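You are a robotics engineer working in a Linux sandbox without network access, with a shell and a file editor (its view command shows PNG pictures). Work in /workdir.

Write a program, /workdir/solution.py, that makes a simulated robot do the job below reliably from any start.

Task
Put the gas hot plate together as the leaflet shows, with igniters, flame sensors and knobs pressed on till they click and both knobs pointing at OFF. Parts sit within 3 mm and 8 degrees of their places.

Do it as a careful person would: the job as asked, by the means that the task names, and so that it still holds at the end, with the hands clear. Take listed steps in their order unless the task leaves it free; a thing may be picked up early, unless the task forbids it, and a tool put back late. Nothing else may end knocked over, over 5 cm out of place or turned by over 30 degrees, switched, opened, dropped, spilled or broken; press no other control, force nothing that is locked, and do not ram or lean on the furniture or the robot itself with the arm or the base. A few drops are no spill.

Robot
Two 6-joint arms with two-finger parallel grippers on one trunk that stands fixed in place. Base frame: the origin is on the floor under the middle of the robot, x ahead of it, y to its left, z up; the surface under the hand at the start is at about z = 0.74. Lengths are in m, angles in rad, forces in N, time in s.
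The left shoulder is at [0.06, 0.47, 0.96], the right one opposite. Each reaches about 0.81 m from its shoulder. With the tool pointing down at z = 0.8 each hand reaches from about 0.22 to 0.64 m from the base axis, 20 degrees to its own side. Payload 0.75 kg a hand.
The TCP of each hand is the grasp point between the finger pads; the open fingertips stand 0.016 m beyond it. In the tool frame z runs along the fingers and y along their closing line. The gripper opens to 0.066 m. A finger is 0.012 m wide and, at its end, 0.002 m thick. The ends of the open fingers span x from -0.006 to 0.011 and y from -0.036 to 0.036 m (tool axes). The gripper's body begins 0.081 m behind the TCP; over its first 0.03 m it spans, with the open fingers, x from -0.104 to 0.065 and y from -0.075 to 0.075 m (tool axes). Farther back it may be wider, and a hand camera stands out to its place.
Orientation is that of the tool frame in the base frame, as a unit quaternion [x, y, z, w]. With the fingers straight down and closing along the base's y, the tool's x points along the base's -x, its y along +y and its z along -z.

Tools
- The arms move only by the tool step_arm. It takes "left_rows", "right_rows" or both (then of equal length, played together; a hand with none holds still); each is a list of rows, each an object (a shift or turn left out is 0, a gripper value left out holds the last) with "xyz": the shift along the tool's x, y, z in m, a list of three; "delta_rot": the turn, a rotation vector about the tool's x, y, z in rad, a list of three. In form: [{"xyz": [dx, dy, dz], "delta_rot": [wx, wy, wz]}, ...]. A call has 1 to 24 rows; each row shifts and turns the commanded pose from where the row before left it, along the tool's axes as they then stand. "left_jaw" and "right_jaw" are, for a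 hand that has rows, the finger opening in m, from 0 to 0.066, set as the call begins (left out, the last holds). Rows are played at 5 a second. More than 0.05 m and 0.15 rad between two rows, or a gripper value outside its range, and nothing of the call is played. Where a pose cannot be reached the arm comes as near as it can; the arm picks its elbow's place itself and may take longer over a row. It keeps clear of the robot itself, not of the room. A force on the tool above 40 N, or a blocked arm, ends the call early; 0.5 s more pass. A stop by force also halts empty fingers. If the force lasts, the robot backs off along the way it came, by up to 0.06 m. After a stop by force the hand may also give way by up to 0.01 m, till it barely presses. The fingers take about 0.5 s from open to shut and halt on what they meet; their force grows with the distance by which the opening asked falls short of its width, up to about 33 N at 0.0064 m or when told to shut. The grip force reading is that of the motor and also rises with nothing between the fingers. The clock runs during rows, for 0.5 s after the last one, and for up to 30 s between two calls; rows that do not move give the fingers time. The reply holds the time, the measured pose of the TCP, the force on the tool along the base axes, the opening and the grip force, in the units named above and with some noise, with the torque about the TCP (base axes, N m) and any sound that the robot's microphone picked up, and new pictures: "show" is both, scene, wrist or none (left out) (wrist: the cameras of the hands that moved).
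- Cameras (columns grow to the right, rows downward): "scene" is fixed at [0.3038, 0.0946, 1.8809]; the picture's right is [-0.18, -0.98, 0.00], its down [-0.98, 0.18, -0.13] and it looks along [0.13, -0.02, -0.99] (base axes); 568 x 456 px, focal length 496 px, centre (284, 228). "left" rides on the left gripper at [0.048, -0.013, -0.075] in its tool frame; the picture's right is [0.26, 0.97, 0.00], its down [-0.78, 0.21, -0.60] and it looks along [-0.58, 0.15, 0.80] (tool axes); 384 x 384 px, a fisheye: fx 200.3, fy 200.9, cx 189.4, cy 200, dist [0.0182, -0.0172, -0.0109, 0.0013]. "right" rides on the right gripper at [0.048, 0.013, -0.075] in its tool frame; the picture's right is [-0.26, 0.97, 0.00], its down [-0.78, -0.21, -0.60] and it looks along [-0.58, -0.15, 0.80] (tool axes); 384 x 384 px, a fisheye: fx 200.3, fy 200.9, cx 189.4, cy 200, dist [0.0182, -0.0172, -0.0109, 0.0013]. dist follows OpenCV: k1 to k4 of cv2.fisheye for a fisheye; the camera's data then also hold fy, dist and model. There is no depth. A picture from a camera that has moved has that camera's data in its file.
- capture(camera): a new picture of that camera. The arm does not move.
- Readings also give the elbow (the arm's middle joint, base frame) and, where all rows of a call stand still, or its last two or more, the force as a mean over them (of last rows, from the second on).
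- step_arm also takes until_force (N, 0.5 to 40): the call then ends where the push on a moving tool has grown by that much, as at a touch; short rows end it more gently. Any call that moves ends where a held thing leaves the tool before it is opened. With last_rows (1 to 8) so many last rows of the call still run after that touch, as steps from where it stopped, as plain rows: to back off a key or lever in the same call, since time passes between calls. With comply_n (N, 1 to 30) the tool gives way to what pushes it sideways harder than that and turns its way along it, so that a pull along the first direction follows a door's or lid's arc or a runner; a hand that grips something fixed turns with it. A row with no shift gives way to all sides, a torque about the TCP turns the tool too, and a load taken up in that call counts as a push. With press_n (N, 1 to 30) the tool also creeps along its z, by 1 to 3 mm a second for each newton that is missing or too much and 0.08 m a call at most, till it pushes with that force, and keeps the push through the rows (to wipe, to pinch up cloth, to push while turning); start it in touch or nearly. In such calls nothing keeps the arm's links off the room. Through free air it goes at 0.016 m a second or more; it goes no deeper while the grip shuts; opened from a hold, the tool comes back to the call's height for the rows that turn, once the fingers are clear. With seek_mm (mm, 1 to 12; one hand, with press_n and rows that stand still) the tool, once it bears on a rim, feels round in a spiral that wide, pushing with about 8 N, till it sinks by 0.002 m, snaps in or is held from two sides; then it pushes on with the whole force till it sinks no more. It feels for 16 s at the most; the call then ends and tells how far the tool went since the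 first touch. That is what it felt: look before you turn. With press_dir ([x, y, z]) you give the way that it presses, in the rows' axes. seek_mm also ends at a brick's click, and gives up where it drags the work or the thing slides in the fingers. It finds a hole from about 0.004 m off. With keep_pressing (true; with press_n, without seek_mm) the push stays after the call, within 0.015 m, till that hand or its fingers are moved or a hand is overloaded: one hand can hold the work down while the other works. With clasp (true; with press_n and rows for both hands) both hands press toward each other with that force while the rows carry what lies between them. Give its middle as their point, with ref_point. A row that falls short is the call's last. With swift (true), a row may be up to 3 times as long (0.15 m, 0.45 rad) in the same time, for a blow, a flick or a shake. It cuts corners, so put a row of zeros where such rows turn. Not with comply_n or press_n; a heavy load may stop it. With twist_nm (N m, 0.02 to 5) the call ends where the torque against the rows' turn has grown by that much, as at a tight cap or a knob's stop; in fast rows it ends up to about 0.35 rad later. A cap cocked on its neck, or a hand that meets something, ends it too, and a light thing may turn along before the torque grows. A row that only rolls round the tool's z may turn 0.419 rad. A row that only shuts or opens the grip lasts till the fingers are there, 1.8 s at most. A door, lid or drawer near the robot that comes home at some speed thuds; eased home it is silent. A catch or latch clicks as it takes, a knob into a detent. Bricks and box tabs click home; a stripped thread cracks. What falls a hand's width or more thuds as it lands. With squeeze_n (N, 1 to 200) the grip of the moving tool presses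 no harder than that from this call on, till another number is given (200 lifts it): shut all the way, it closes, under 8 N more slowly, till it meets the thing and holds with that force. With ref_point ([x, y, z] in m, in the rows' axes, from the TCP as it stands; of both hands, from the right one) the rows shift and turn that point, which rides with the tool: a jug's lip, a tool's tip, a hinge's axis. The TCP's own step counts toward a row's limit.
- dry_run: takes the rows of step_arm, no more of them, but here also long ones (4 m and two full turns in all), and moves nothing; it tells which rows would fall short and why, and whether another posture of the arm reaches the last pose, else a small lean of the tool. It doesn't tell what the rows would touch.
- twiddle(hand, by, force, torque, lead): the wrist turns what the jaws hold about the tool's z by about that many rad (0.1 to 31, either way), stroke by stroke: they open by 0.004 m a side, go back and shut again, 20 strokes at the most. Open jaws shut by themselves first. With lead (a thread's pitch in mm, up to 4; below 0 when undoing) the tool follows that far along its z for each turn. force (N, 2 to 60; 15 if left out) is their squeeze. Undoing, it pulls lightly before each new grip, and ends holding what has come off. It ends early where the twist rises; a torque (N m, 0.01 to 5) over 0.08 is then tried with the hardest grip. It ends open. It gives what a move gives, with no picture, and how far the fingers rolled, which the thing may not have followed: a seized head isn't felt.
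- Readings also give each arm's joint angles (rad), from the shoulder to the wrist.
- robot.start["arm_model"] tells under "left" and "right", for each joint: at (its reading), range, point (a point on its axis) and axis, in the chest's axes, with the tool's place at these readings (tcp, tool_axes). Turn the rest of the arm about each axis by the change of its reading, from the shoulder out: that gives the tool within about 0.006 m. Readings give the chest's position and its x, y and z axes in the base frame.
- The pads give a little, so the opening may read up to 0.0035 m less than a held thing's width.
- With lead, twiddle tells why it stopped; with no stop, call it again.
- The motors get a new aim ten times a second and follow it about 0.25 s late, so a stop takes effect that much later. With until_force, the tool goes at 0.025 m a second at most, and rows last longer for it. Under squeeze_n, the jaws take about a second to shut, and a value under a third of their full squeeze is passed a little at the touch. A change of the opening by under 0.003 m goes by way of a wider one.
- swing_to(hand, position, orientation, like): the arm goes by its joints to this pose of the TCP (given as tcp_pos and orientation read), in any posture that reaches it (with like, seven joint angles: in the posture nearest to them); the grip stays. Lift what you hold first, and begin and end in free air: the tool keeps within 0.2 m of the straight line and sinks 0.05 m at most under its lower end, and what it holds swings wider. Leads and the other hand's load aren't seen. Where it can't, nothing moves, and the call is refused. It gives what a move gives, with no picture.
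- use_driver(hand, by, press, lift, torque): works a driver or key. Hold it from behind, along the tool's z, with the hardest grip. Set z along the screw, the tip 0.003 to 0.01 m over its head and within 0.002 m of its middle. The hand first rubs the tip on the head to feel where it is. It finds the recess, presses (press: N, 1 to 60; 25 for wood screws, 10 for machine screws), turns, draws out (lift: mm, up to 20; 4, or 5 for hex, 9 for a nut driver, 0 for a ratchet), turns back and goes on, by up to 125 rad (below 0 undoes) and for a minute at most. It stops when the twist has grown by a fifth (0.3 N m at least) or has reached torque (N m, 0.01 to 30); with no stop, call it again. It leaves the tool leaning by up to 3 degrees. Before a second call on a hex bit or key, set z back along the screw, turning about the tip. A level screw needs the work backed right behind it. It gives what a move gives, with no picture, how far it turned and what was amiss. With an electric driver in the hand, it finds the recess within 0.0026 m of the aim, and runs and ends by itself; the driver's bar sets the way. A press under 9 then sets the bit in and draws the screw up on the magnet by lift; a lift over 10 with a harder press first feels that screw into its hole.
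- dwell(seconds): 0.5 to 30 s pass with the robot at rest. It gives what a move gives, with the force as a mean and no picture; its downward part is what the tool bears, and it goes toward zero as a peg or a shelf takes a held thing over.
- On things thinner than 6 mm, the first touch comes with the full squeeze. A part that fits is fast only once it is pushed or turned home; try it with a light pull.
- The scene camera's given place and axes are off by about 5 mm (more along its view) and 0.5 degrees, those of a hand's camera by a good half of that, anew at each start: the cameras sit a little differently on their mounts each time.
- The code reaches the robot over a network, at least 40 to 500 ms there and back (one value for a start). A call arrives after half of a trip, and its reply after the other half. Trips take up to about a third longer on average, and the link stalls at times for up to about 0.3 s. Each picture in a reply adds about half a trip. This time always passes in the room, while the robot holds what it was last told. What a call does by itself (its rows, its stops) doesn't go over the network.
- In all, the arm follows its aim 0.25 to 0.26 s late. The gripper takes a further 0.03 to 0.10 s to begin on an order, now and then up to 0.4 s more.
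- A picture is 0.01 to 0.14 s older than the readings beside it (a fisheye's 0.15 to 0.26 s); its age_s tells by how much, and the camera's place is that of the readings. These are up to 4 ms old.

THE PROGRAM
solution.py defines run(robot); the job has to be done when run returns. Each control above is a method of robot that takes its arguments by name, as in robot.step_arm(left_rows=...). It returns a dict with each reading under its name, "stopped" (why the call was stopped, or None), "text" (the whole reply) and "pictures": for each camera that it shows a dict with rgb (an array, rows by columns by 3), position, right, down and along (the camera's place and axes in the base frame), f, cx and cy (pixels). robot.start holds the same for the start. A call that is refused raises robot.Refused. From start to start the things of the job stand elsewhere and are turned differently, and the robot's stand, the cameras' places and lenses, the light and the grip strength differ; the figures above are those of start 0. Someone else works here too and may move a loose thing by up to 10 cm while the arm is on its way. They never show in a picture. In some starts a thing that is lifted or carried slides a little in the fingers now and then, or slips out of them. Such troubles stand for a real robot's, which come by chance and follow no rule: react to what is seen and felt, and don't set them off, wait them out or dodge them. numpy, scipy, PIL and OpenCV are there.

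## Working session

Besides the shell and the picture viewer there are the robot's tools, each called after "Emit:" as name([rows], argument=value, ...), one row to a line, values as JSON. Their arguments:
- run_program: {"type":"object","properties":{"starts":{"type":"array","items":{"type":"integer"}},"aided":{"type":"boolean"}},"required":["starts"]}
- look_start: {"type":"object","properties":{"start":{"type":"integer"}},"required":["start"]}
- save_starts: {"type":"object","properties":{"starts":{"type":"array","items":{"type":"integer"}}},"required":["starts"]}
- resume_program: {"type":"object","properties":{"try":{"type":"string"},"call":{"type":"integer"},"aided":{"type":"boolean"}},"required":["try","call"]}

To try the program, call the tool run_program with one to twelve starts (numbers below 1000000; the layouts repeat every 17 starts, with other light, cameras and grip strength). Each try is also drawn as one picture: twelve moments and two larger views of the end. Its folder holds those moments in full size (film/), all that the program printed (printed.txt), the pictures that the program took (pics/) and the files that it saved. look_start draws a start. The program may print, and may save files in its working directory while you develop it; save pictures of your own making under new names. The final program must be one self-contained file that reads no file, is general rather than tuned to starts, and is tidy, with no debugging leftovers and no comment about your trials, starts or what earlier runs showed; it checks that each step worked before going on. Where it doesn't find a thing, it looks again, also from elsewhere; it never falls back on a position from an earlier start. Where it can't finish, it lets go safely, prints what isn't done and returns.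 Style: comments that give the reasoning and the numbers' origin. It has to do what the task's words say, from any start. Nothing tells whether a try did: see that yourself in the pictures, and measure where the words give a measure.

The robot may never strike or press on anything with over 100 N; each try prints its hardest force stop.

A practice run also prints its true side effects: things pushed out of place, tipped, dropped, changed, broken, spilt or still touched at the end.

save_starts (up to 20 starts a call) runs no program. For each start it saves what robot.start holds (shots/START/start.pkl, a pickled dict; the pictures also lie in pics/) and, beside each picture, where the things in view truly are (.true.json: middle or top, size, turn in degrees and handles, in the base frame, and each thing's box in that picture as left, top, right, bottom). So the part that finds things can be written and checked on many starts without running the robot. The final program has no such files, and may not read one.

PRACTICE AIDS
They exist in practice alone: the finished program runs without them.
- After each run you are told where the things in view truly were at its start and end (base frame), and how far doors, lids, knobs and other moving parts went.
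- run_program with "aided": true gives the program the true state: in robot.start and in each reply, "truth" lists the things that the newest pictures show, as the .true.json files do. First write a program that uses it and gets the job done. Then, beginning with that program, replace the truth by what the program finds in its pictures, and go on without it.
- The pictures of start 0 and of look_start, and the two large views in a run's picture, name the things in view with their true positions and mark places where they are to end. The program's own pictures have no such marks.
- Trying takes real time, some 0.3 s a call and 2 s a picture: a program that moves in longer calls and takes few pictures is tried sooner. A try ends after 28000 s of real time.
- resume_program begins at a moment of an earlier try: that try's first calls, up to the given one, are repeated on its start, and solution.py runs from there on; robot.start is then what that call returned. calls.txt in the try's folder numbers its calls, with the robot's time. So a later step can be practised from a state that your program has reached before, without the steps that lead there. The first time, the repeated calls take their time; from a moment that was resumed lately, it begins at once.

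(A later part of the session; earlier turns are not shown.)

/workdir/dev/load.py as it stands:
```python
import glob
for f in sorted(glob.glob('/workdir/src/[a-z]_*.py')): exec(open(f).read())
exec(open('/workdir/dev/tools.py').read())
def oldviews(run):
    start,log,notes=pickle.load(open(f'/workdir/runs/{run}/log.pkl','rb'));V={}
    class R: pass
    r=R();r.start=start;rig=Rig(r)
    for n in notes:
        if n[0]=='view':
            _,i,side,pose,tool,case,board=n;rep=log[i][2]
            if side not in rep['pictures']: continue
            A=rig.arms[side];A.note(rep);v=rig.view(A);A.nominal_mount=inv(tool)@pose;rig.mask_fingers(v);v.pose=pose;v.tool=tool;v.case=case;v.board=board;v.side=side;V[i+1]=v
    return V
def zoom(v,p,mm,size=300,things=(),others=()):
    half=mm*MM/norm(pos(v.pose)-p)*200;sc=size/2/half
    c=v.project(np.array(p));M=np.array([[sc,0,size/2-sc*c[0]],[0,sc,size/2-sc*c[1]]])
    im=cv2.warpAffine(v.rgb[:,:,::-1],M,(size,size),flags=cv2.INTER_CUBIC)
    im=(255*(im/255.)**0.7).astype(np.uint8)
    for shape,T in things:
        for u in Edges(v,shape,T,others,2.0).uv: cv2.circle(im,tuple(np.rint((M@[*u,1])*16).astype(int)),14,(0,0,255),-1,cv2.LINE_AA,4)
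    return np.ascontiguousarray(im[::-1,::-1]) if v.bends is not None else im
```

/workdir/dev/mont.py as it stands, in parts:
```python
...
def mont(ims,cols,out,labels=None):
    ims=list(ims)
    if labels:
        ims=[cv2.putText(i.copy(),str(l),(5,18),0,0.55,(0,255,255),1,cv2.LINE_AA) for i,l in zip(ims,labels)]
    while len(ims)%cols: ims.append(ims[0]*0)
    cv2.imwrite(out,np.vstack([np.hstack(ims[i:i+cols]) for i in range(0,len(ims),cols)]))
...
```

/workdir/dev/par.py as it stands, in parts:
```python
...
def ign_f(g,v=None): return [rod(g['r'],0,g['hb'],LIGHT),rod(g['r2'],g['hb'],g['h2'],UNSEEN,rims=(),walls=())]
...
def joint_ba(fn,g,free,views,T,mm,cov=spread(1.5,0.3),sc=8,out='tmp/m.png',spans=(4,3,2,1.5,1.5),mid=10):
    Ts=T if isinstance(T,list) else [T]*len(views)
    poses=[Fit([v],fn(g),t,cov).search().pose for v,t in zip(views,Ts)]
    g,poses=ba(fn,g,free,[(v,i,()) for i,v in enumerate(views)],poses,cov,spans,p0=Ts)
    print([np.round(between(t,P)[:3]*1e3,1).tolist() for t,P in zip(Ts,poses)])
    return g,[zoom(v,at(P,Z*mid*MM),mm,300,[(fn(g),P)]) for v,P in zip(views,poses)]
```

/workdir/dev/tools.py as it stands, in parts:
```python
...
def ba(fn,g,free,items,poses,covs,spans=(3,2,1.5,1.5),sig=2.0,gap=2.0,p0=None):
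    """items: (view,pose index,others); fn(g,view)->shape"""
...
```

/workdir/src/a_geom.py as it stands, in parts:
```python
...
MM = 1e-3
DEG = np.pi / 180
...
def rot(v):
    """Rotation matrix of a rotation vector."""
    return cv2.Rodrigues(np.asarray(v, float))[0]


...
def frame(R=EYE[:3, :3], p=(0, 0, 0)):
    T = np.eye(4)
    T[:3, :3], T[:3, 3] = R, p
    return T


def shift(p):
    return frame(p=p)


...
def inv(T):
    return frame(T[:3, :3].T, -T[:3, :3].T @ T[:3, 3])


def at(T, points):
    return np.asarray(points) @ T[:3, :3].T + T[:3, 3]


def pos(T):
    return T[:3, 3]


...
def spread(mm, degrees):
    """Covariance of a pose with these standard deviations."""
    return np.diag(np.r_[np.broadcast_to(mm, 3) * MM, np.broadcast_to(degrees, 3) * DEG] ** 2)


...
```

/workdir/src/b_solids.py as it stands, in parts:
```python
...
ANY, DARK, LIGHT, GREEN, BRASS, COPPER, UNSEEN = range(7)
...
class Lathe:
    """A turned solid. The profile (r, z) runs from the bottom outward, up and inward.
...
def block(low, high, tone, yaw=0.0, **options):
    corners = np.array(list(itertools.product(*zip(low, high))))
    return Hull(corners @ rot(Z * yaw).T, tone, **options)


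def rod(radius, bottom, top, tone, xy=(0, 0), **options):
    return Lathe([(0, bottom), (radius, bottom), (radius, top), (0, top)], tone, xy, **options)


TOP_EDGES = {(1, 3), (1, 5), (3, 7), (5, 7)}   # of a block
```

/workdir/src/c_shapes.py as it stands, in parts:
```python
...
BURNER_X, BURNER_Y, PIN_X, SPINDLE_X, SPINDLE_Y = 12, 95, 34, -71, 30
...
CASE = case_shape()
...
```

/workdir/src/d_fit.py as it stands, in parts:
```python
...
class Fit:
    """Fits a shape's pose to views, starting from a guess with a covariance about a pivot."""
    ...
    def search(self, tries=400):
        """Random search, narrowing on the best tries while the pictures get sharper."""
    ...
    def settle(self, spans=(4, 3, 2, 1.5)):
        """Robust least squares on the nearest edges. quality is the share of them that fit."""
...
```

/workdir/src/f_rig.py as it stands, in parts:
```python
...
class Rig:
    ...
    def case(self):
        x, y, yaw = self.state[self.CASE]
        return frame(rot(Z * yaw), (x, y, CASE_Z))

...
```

View /workdir/tmp/m.png

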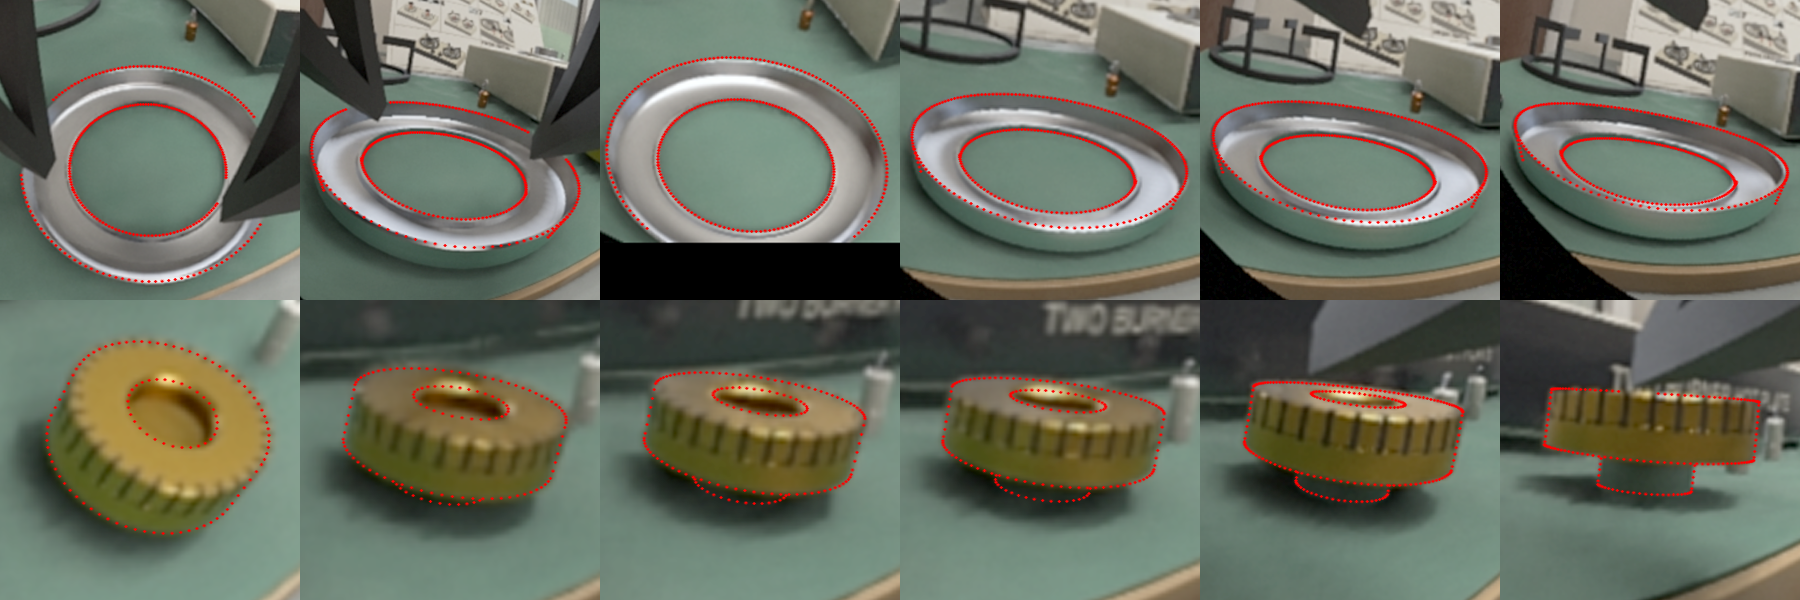

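```bash
cd /workdir && cat > tmp/z.py <<'EOF'
exec(open('dev/load.py').read());exec(open('dev/par.py').read())
V=oldviews('011_start4');W=oldviews('010_start4');ims=[]
F=lambda x,y,yaw=0:frame(rot(Z*yaw*DEG),(x,y,.752))
ims+=joint_ba(knob_f,knob_g,['hs','l','w','p0','p1','pw'],[V[i] for i in (13,14,16,17)],F(.397,.395,234),30,spread(1.5,(.3,.3,1)))[1]
ims+=joint_ba(grate_f,grate_g,['ri','hr','pi','po','pw','za','ai','ao','aw'],[V[i] for i in (13,14,16,17,19,21,23,29)],F(.586,.347,-150),90,mid=25)[1]
ims+=joint_ba(cap_f,cap_g,['z0','c'],[V[i] for i in (73,75,76)],F(.34,-.068),40)[1]
ims+=joint_ba(sensor_f,sensor_g,['r','hb','r2','h2'],[V[i] for i in (13,14,29,31)],F(.47,.216),22,mid=14)[1]
ims+=joint_ba(ign_f,ign_g,['r','hb'],[W[i] for i in (13,15,16)]+[V[75],V[76]],[F(.355,.091)]*3+[F(.38,.003)]*2,22,mid=14)[1]
mont(ims,6,'tmp/m.png')
EOF
python3 tmp/z.py | grep -v span
```

```text
hs=5.39(0.14) l=15.72(0.24) w=4.52(0.14) p0=2.67(0.34) p1=18.41(0.38) pw=2.09(0.10)
[[2.0, 1.8, -1.8], [3.9, 1.8, -1.6], [1.4, 1.4, -2.0], [1.2, -0.4, -3.0]]
ri=68.87(0.19) hr=6.82(0.08) pi=68.77(0.09) po=74.27(0.10) pw=2.40(0.08) za=42.52(0.09) ai=31.00(0.17) ao=74.24(0.18) aw=2.10(0.12)
[[2.0, 1.5, -0.9], [2.9, 0.5, -0.7], [2.4, 0.9, -1.4], [1.1, -3.4, 3.9], [6.4, 0.6, -1.3], [6.8, 1.2, -1.5], [5.8, 1.5, -1.0], [2.3, 2.1, -1.0]]
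z0=5.96(0.33) c=1.67(0.28)
[[-0.7, -1.5, -1.6], [-0.2, -0.7, -2.0], [-0.3, 0.4, -1.9]]
r=4.42(0.06) hb=16.04(0.31) r2=2.25(0.10) h2=25.73(0.41)
[[0.4, 0.9, 0.1], [0.8, 0.6, 0.0], [0.7, 1.3, 0.8], [1.1, 1.1, -0.1]]
r=4.78(0.06) hb=19.97(0.33)
[[-0.6, 0.4, -0.8], [-0.8, 0.3, -1.2], [-1.3, 0.3, -1.3], [-0.3, -0.5, -1.1], [-0.5, -0.7, -0.9]]
```

View /workdir/tmp/m.png

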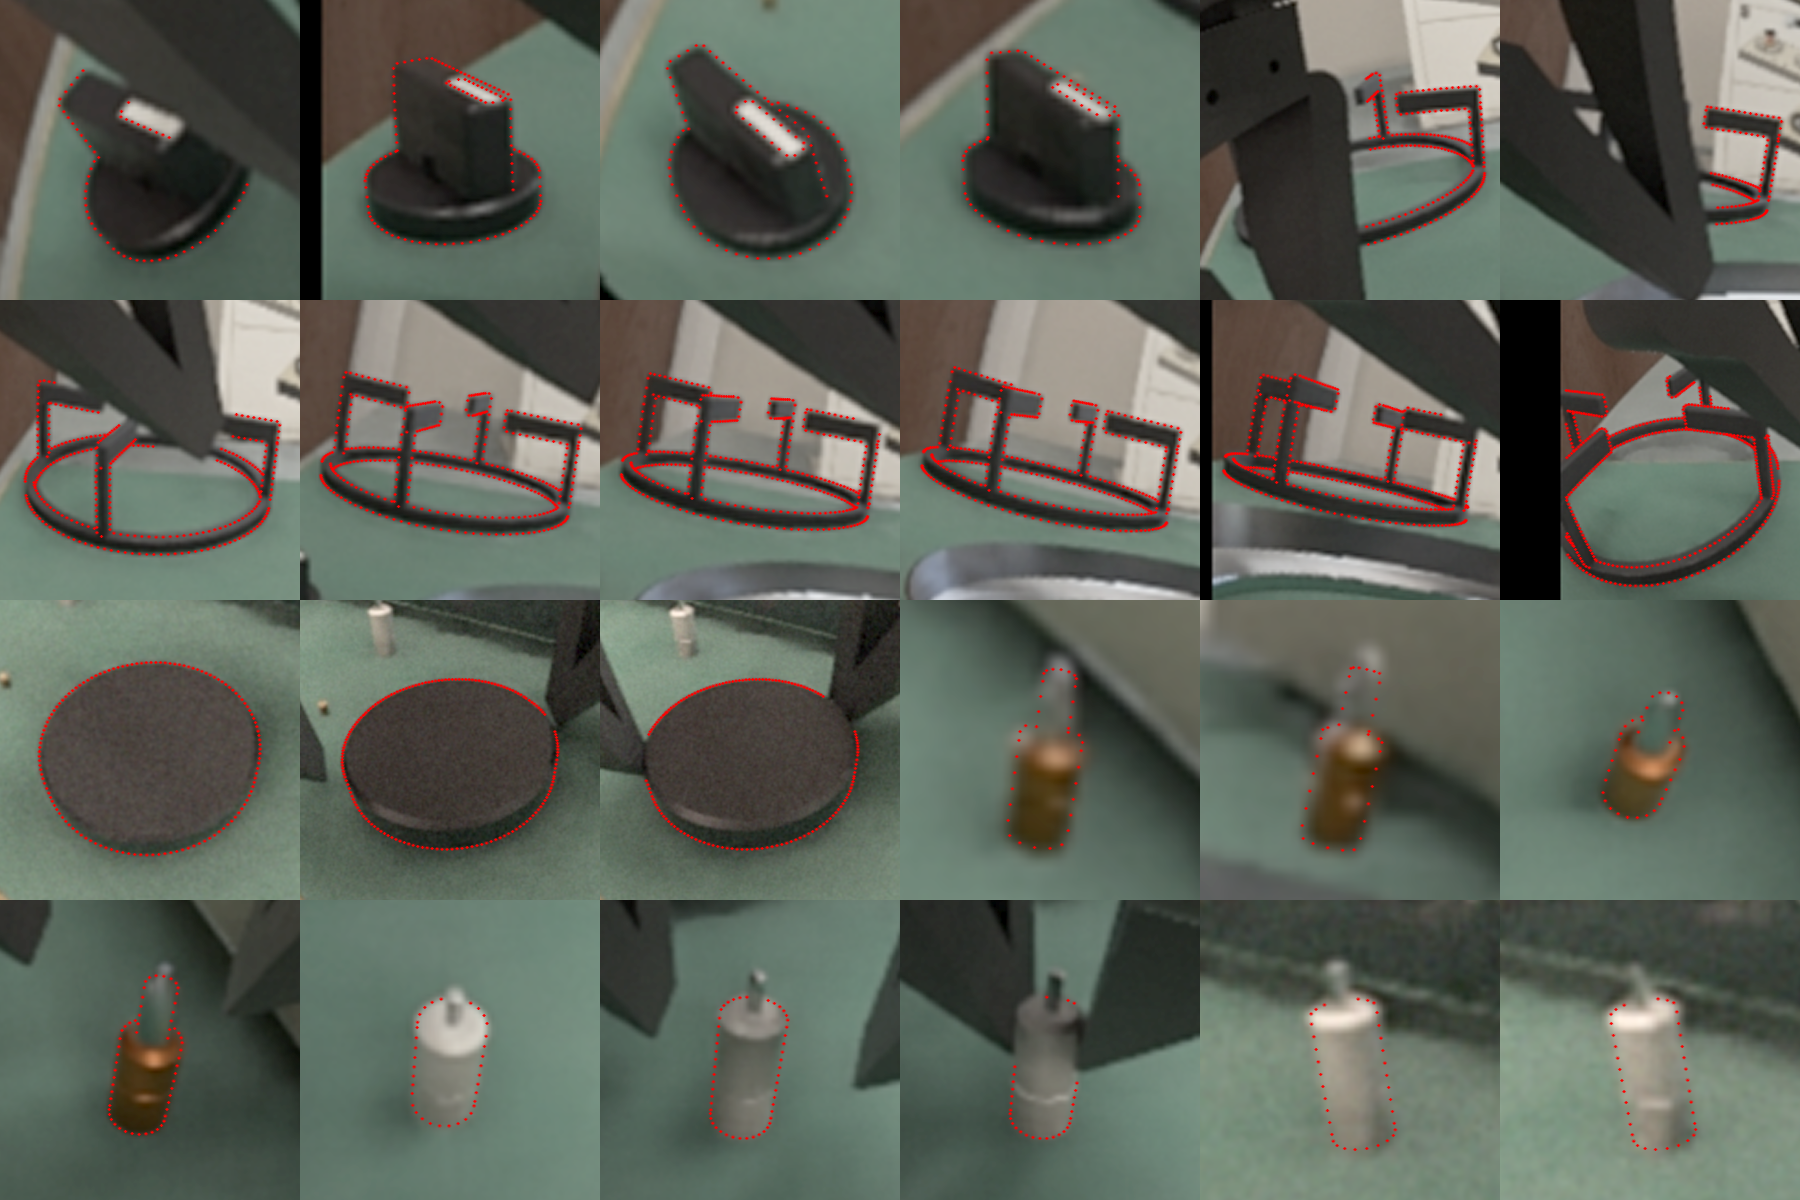

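```bash
cd /workdir && python3 - <<'EOF'
import json,pickle,numpy as np,glob
d=json.load(open('shots/0/pics/000_scene.true.json'))
for t in d['things']: print(t)
names=set()
for s in range(17):
    for t in json.load(open(f'shots/{s}/pics/000_scene.true.json'))['things']: names.add(t['name'])
print(names)
st=pickle.load(open('shots/0/start.pkl','rb'));print(st['arm_model']['left']['range'],st['arm_model']['right']['range']);print(st.keys())
start,log,notes=pickle.load(open('runs/011_start4/log.pkl','rb'));print(len(start['truth']),log[12][2]['truth'][:2])
EOF
```

```text
{'name': 'chrome drip ring', 'centre': [0.41, 0.29, 0.759], 'size': [0.128, 0.125, 0.014], 'yaw': -90.0, 'tilt': 0, 'foot_top_z': [0.752, 0.766], 'box': [165, 237, 222, 285]}
{'name': 'large burner head', 'centre': [0.359, 0.16, 0.764], 'size': [0.054, 0.054, 0.024], 'yaw': 162.0, 'tilt': 0, 'foot_top_z': [0.752, 0.776], 'box': [242, 260, 266, 281]}
{'name': 'large burner cap', 'centre': [0.367, -0.013, 0.759], 'size': [0.056, 0.056, 0.015], 'yaw': -75.0, 'tilt': 0, 'foot_top_z': [0.752, 0.767], 'box': [317, 243, 342, 268]}
{'name': 'iron grate', 'centre': [0.654, 0.359, 0.779], 'size': [0.148, 0.148, 0.054], 'yaw': -19.0, 'tilt': 0, 'foot_top_z': [0.752, 0.806], 'box': [115, 131, 181, 194]}
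{'name': 'chrome drip ring', 'centre': [0.368, -0.272, 0.759], 'size': [0.128, 0.125, 0.014], 'yaw': 38.0, 'tilt': 0, 'foot_top_z': [0.752, 0.766], 'box': [413, 207, 471, 263]}
{'name': 'small burner head', 'centre': [0.322, -0.146, 0.756], 'size': [0.042, 0.042, 0.024], 'yaw': -89.0, 'tilt': 45, 'foot_top_z': [0.733, 0.78]}
{'name': 'small burner cap', 'centre': [0.378, 0.071, 0.759], 'size': [0.044, 0.044, 0.015], 'yaw': -136.0, 'tilt': 0, 'foot_top_z': [0.752, 0.767], 'box': [282, 248, 302, 267]}
{'name': 'iron grate', 'centre': [0.633, -0.301, 0.779], 'size': [0.148, 0.148, 0.054], 'yaw': 17.0, 'tilt': 0, 'foot_top_z': [0.752, 0.806], 'box': [397, 85, 467, 154]}
{'name': 'copper flame sensor', 'centre': [0.455, 0.412, 0.766], 'size': [0.01, 0.01, 0.029], 'yaw': 25.0, 'tilt': 0, 'foot_top_z': [0.752, 0.781]}
{'name': 'burner knob', 'centre': [0.325, 0.389, 0.759], 'size': [0.036, 0.036, 0.023], 'yaw': 97.0, 'tilt': 33, 'foot_top_z': [0.739, 0.78], 'box': [148, 296, 157, 310]}
{'name': 'white igniter', 'centre': [0.307, -0.04, 0.754], 'size': [0.01, 0.01, 0.028], 'yaw': 81.0, 'tilt': 0, 'foot_top_z': [0.74, 0.768]}
{'name': 'burner knob', 'centre': [0.419, -0.427, 0.758], 'size': [0.036, 0.036, 0.023], 'yaw': -75.0, 'tilt': 28, 'foot_top_z': [0.738, 0.779], 'box': [493, 194, 511, 211]}
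{'name': 'hot plate job board', 'centre': [0.5, 0.01, 0.748], 'size': [0.85, 0.33, 0.017], 'yaw': -90.0, 'tilt': 0, 'foot_top_z': [0.74, 0.757], 'box': [119, 103, 504, 305]}
{'name': 'hot plate case', 'centre': [0.555, 0.01, 0.791], 'size': [0.36, 0.19, 0.078], 'yaw': -90.0, 'tilt': 0, 'foot_top_z': [0.752, 0.83], 'box': [218, 118, 393, 231]}
{'chrome drip ring', 'burner knob', 'white igniter', 'iron grate', 'hot plate case', 'copper flame sensor', 'large burner head', 'small burner head', 'hot plate job board', 'large burner cap', 'small burner cap'}
[[-3.05433, 3.05433], [-1.81514, 1.22173], [0.0, 0.0], [0.03491, 3.10669], [-3.05433, 3.05433], [-1.8326, 2.19911], [-3.05433, 3.05433]] [[-3.05433, 3.05433], [-1.81514, 1.22173], [0.0, 0.0], [0.03491, 3.10669], [-3.05433, 3.05433], [-1.8326, 2.19911], [-3.05433, 3.05433]]
dict_keys(['stopped', 'text', 'clock', 'left_tcp_pos', 'left_orientation', 'left_wrist_force', 'left_ft_torque', 'left_gripper_width', 'left_grip_force', 'left_joint angles', 'left_elbow', 'right_tcp_pos', 'right_orientation', 'right_wrist_force', 'right_ft_torque', 'right_gripper_width', 'right_grip_force', 'right_joint angles', 'right_elbow', 'chest position', 'chest axes', 'pictures', 'arm_model'])
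15 [{'name': 'chrome drip ring', 'centre': [0.36, 0.29, 0.759], 'size': [0.128, 0.125, 0.014], 'yaw': -90.0, 'tilt': 0, 'foot_top_z': [0.752, 0.766]}, {'name': 'large burner head', 'centre': [0.34, 0.17, 0.764], 'size': [0.054, 0.054, 0.024], 'yaw': -90.0, 'tilt': 0, 'foot_top_z': [0.752, 0.776]}]
```

```bash
cd /workdir && cat > tmp/z.py <<'EOF'
exec(open('dev/load.py').read());exec(open('dev/par.py').read())
V=oldviews('010_start4');ims=[]
g=dict(ign_g,r=4.8,hb=20.5)
for i in (23,24):
    v=V[i];T=v.case@shift(np.array([-22,95,6])*MM);f=Fit([v],ign_f(g),T,spread((.2,.2,3),.3)).search().settle()
    print(at(inv(v.case),pos(f.pose))*1e3,f.quality);ims+=[zoom(v,at(T,Z*.01),25,400),zoom(v,at(T,Z*.01),25,400,[(ign_f(g),f.pose),(CASE,v.case)])]
for i in (18,19):
    v=V[i];T=v.case@shift(np.array([-22,95,6])*MM);ims+=[zoom(v,at(T,Z*.005),16,400)]
V=oldviews('011_start4')
for i in (43,65):
    v=V[i];T=v.case@shift(np.array([46 if i==43 else -22,95,6])*MM);ims+=[zoom(v,at(T,Z*.005),16,400)]
mont(ims,4,'tmp/m.png')
EOF
python3 tmp/z.py; ls start0 start0/pics; grep -o '"[a-z_]*":' shots/0/pics/000_scene.true.json | sort | uniq -c
```

```text
[-22.    95.     6.05] 0.16129398904662295
[-22.06  94.91   6.48] 0.7365421311904384
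start0:
pics

start0/pics:
000_left.json
000_left.png
000_right.json
000_right.png
000_scene.json
000_scene.png
     11 "box":
     14 "centre":
     14 "foot_top_z":
     14 "name":
     14 "size":
      1 "things":
     14 "tilt":
      1 "time_s":
     14 "yaw":
```

View /workdir/tmp/m.png

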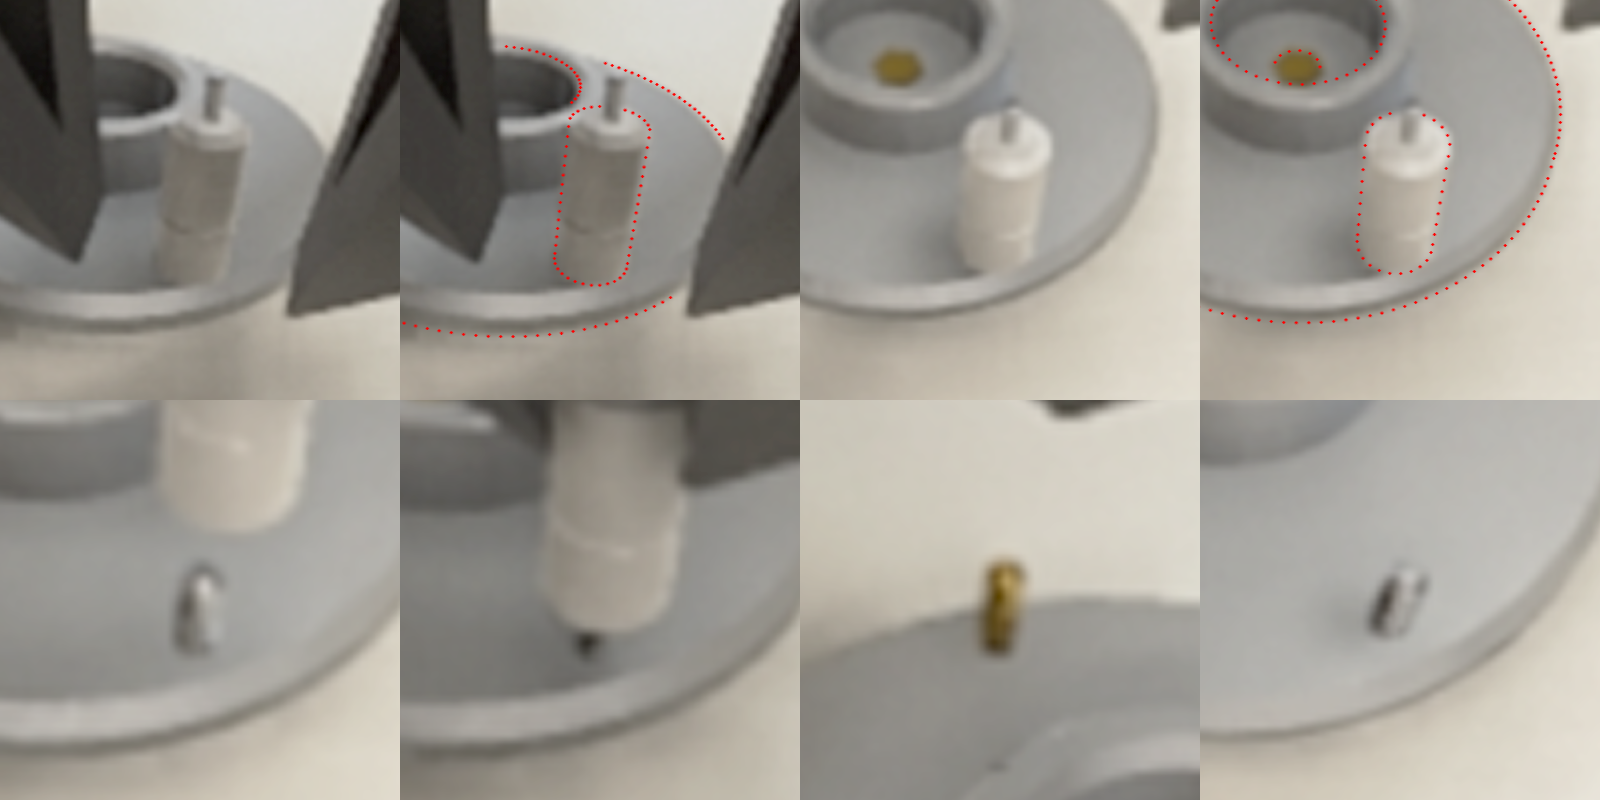

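View /workdir/start0/pics/000_scene.png

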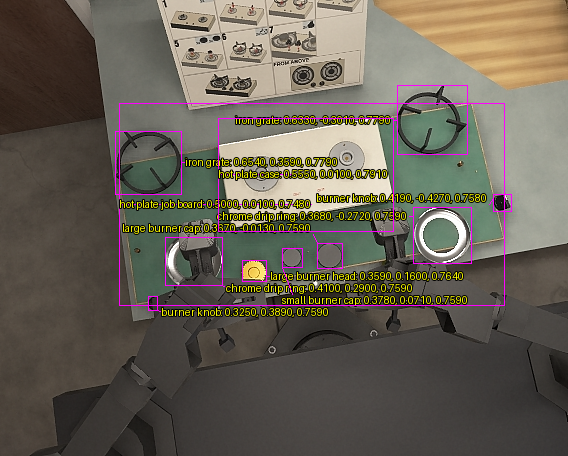

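```bash
cd /workdir && cat > tmp/z.py <<'EOF'
exec(open('dev/load.py').read());exec(open('dev/par.py').read())
V=oldviews('011_start4');W=oldviews('010_start4')
def case_f(g,v=None):
    shape = [block((-94.2, -179.2, -3), (94.2, 179.2, -0.6), LIGHT, lines=TOP_EDGES),block((-93.7, -178.7, -54), (93.7, 178.7, -3), UNSEEN)]
    for side, bore in ((1, g['b1']), (-1, g['b2'])):
        burner, spindle = (BURNER_X, side * BURNER_Y), (SPINDLE_X, side * SPINDLE_Y)
        neck = [(0, 6), (bore + g['w'], 6), (bore + g['w'], 18), (bore + g['c'], 18), (bore, 18-g['c']), (bore, 6), (0, 6)]
        shape += [Lathe([(0,0),(g['R'],0),(g['R'],g['hw']),(g['R']-g['ht']+g['hw'],g['ht']),(0,g['ht'])],DARK,burner),
                  Lathe(neck, ANY, burner, rims=(), walls=(), creases=(4,)),
                  rod(g['jr'], 6, g['jh'], BRASS, burner, walls=(),rims=(2,)),
                  rod(1.25, 6, g['ph'], BRASS, (BURNER_X + PIN_X, side * BURNER_Y)),
                  rod(5.8, 0, 1.5, DARK, spindle),
                  rod(2.6, 1.5, g['sh'], BRASS, spindle)]
    return shape
g=dict(b1=12.5,b2=9.5,w=4.5,c=2,R=40,hw=4,ht=6,jr=3.4,jh=6.5,ph=14,sh=12)
vs=[V[i] for i in (6,12,34,42,43,50,56,64,65,71,78,80)]+[W[i] for i in (6,)]
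g,poses=ba(case_f,g,['b1','b2','R','hw','ht','jr','jh','ph','sh'],[(v,i,()) for i,v in enumerate(vs)],[v.case for v in vs],spread(1,.3),(2,2,1.5,1.5))
ims=[]
for k in (0,1,3,4,7,9,10,11):
    v,P=vs[k],poses[k];ims.append(zoom(v,at(P,np.array([12,95 if k in(1,3,4,7,9) else -95,5])*MM),48,400,[(case_f(g),P)]))
mont(ims,4,'tmp/m.png')
EOF
python3 tmp/z.py
```

```text
span 2 rms 0.277 n 4234
span 2 rms 0.253 n 4394
span 1.5 rms 0.216 n 4104
span 1.5 rms 0.215 n 4113
b1=12.17(0.02) b2=9.47(0.08) R=39.93(0.02) hw=3.94(0.05) ht=4.49(0.20) jr=3.31(0.10) jh=6.86(0.23) ph=13.91(0.14) sh=11.52(0.12)
```

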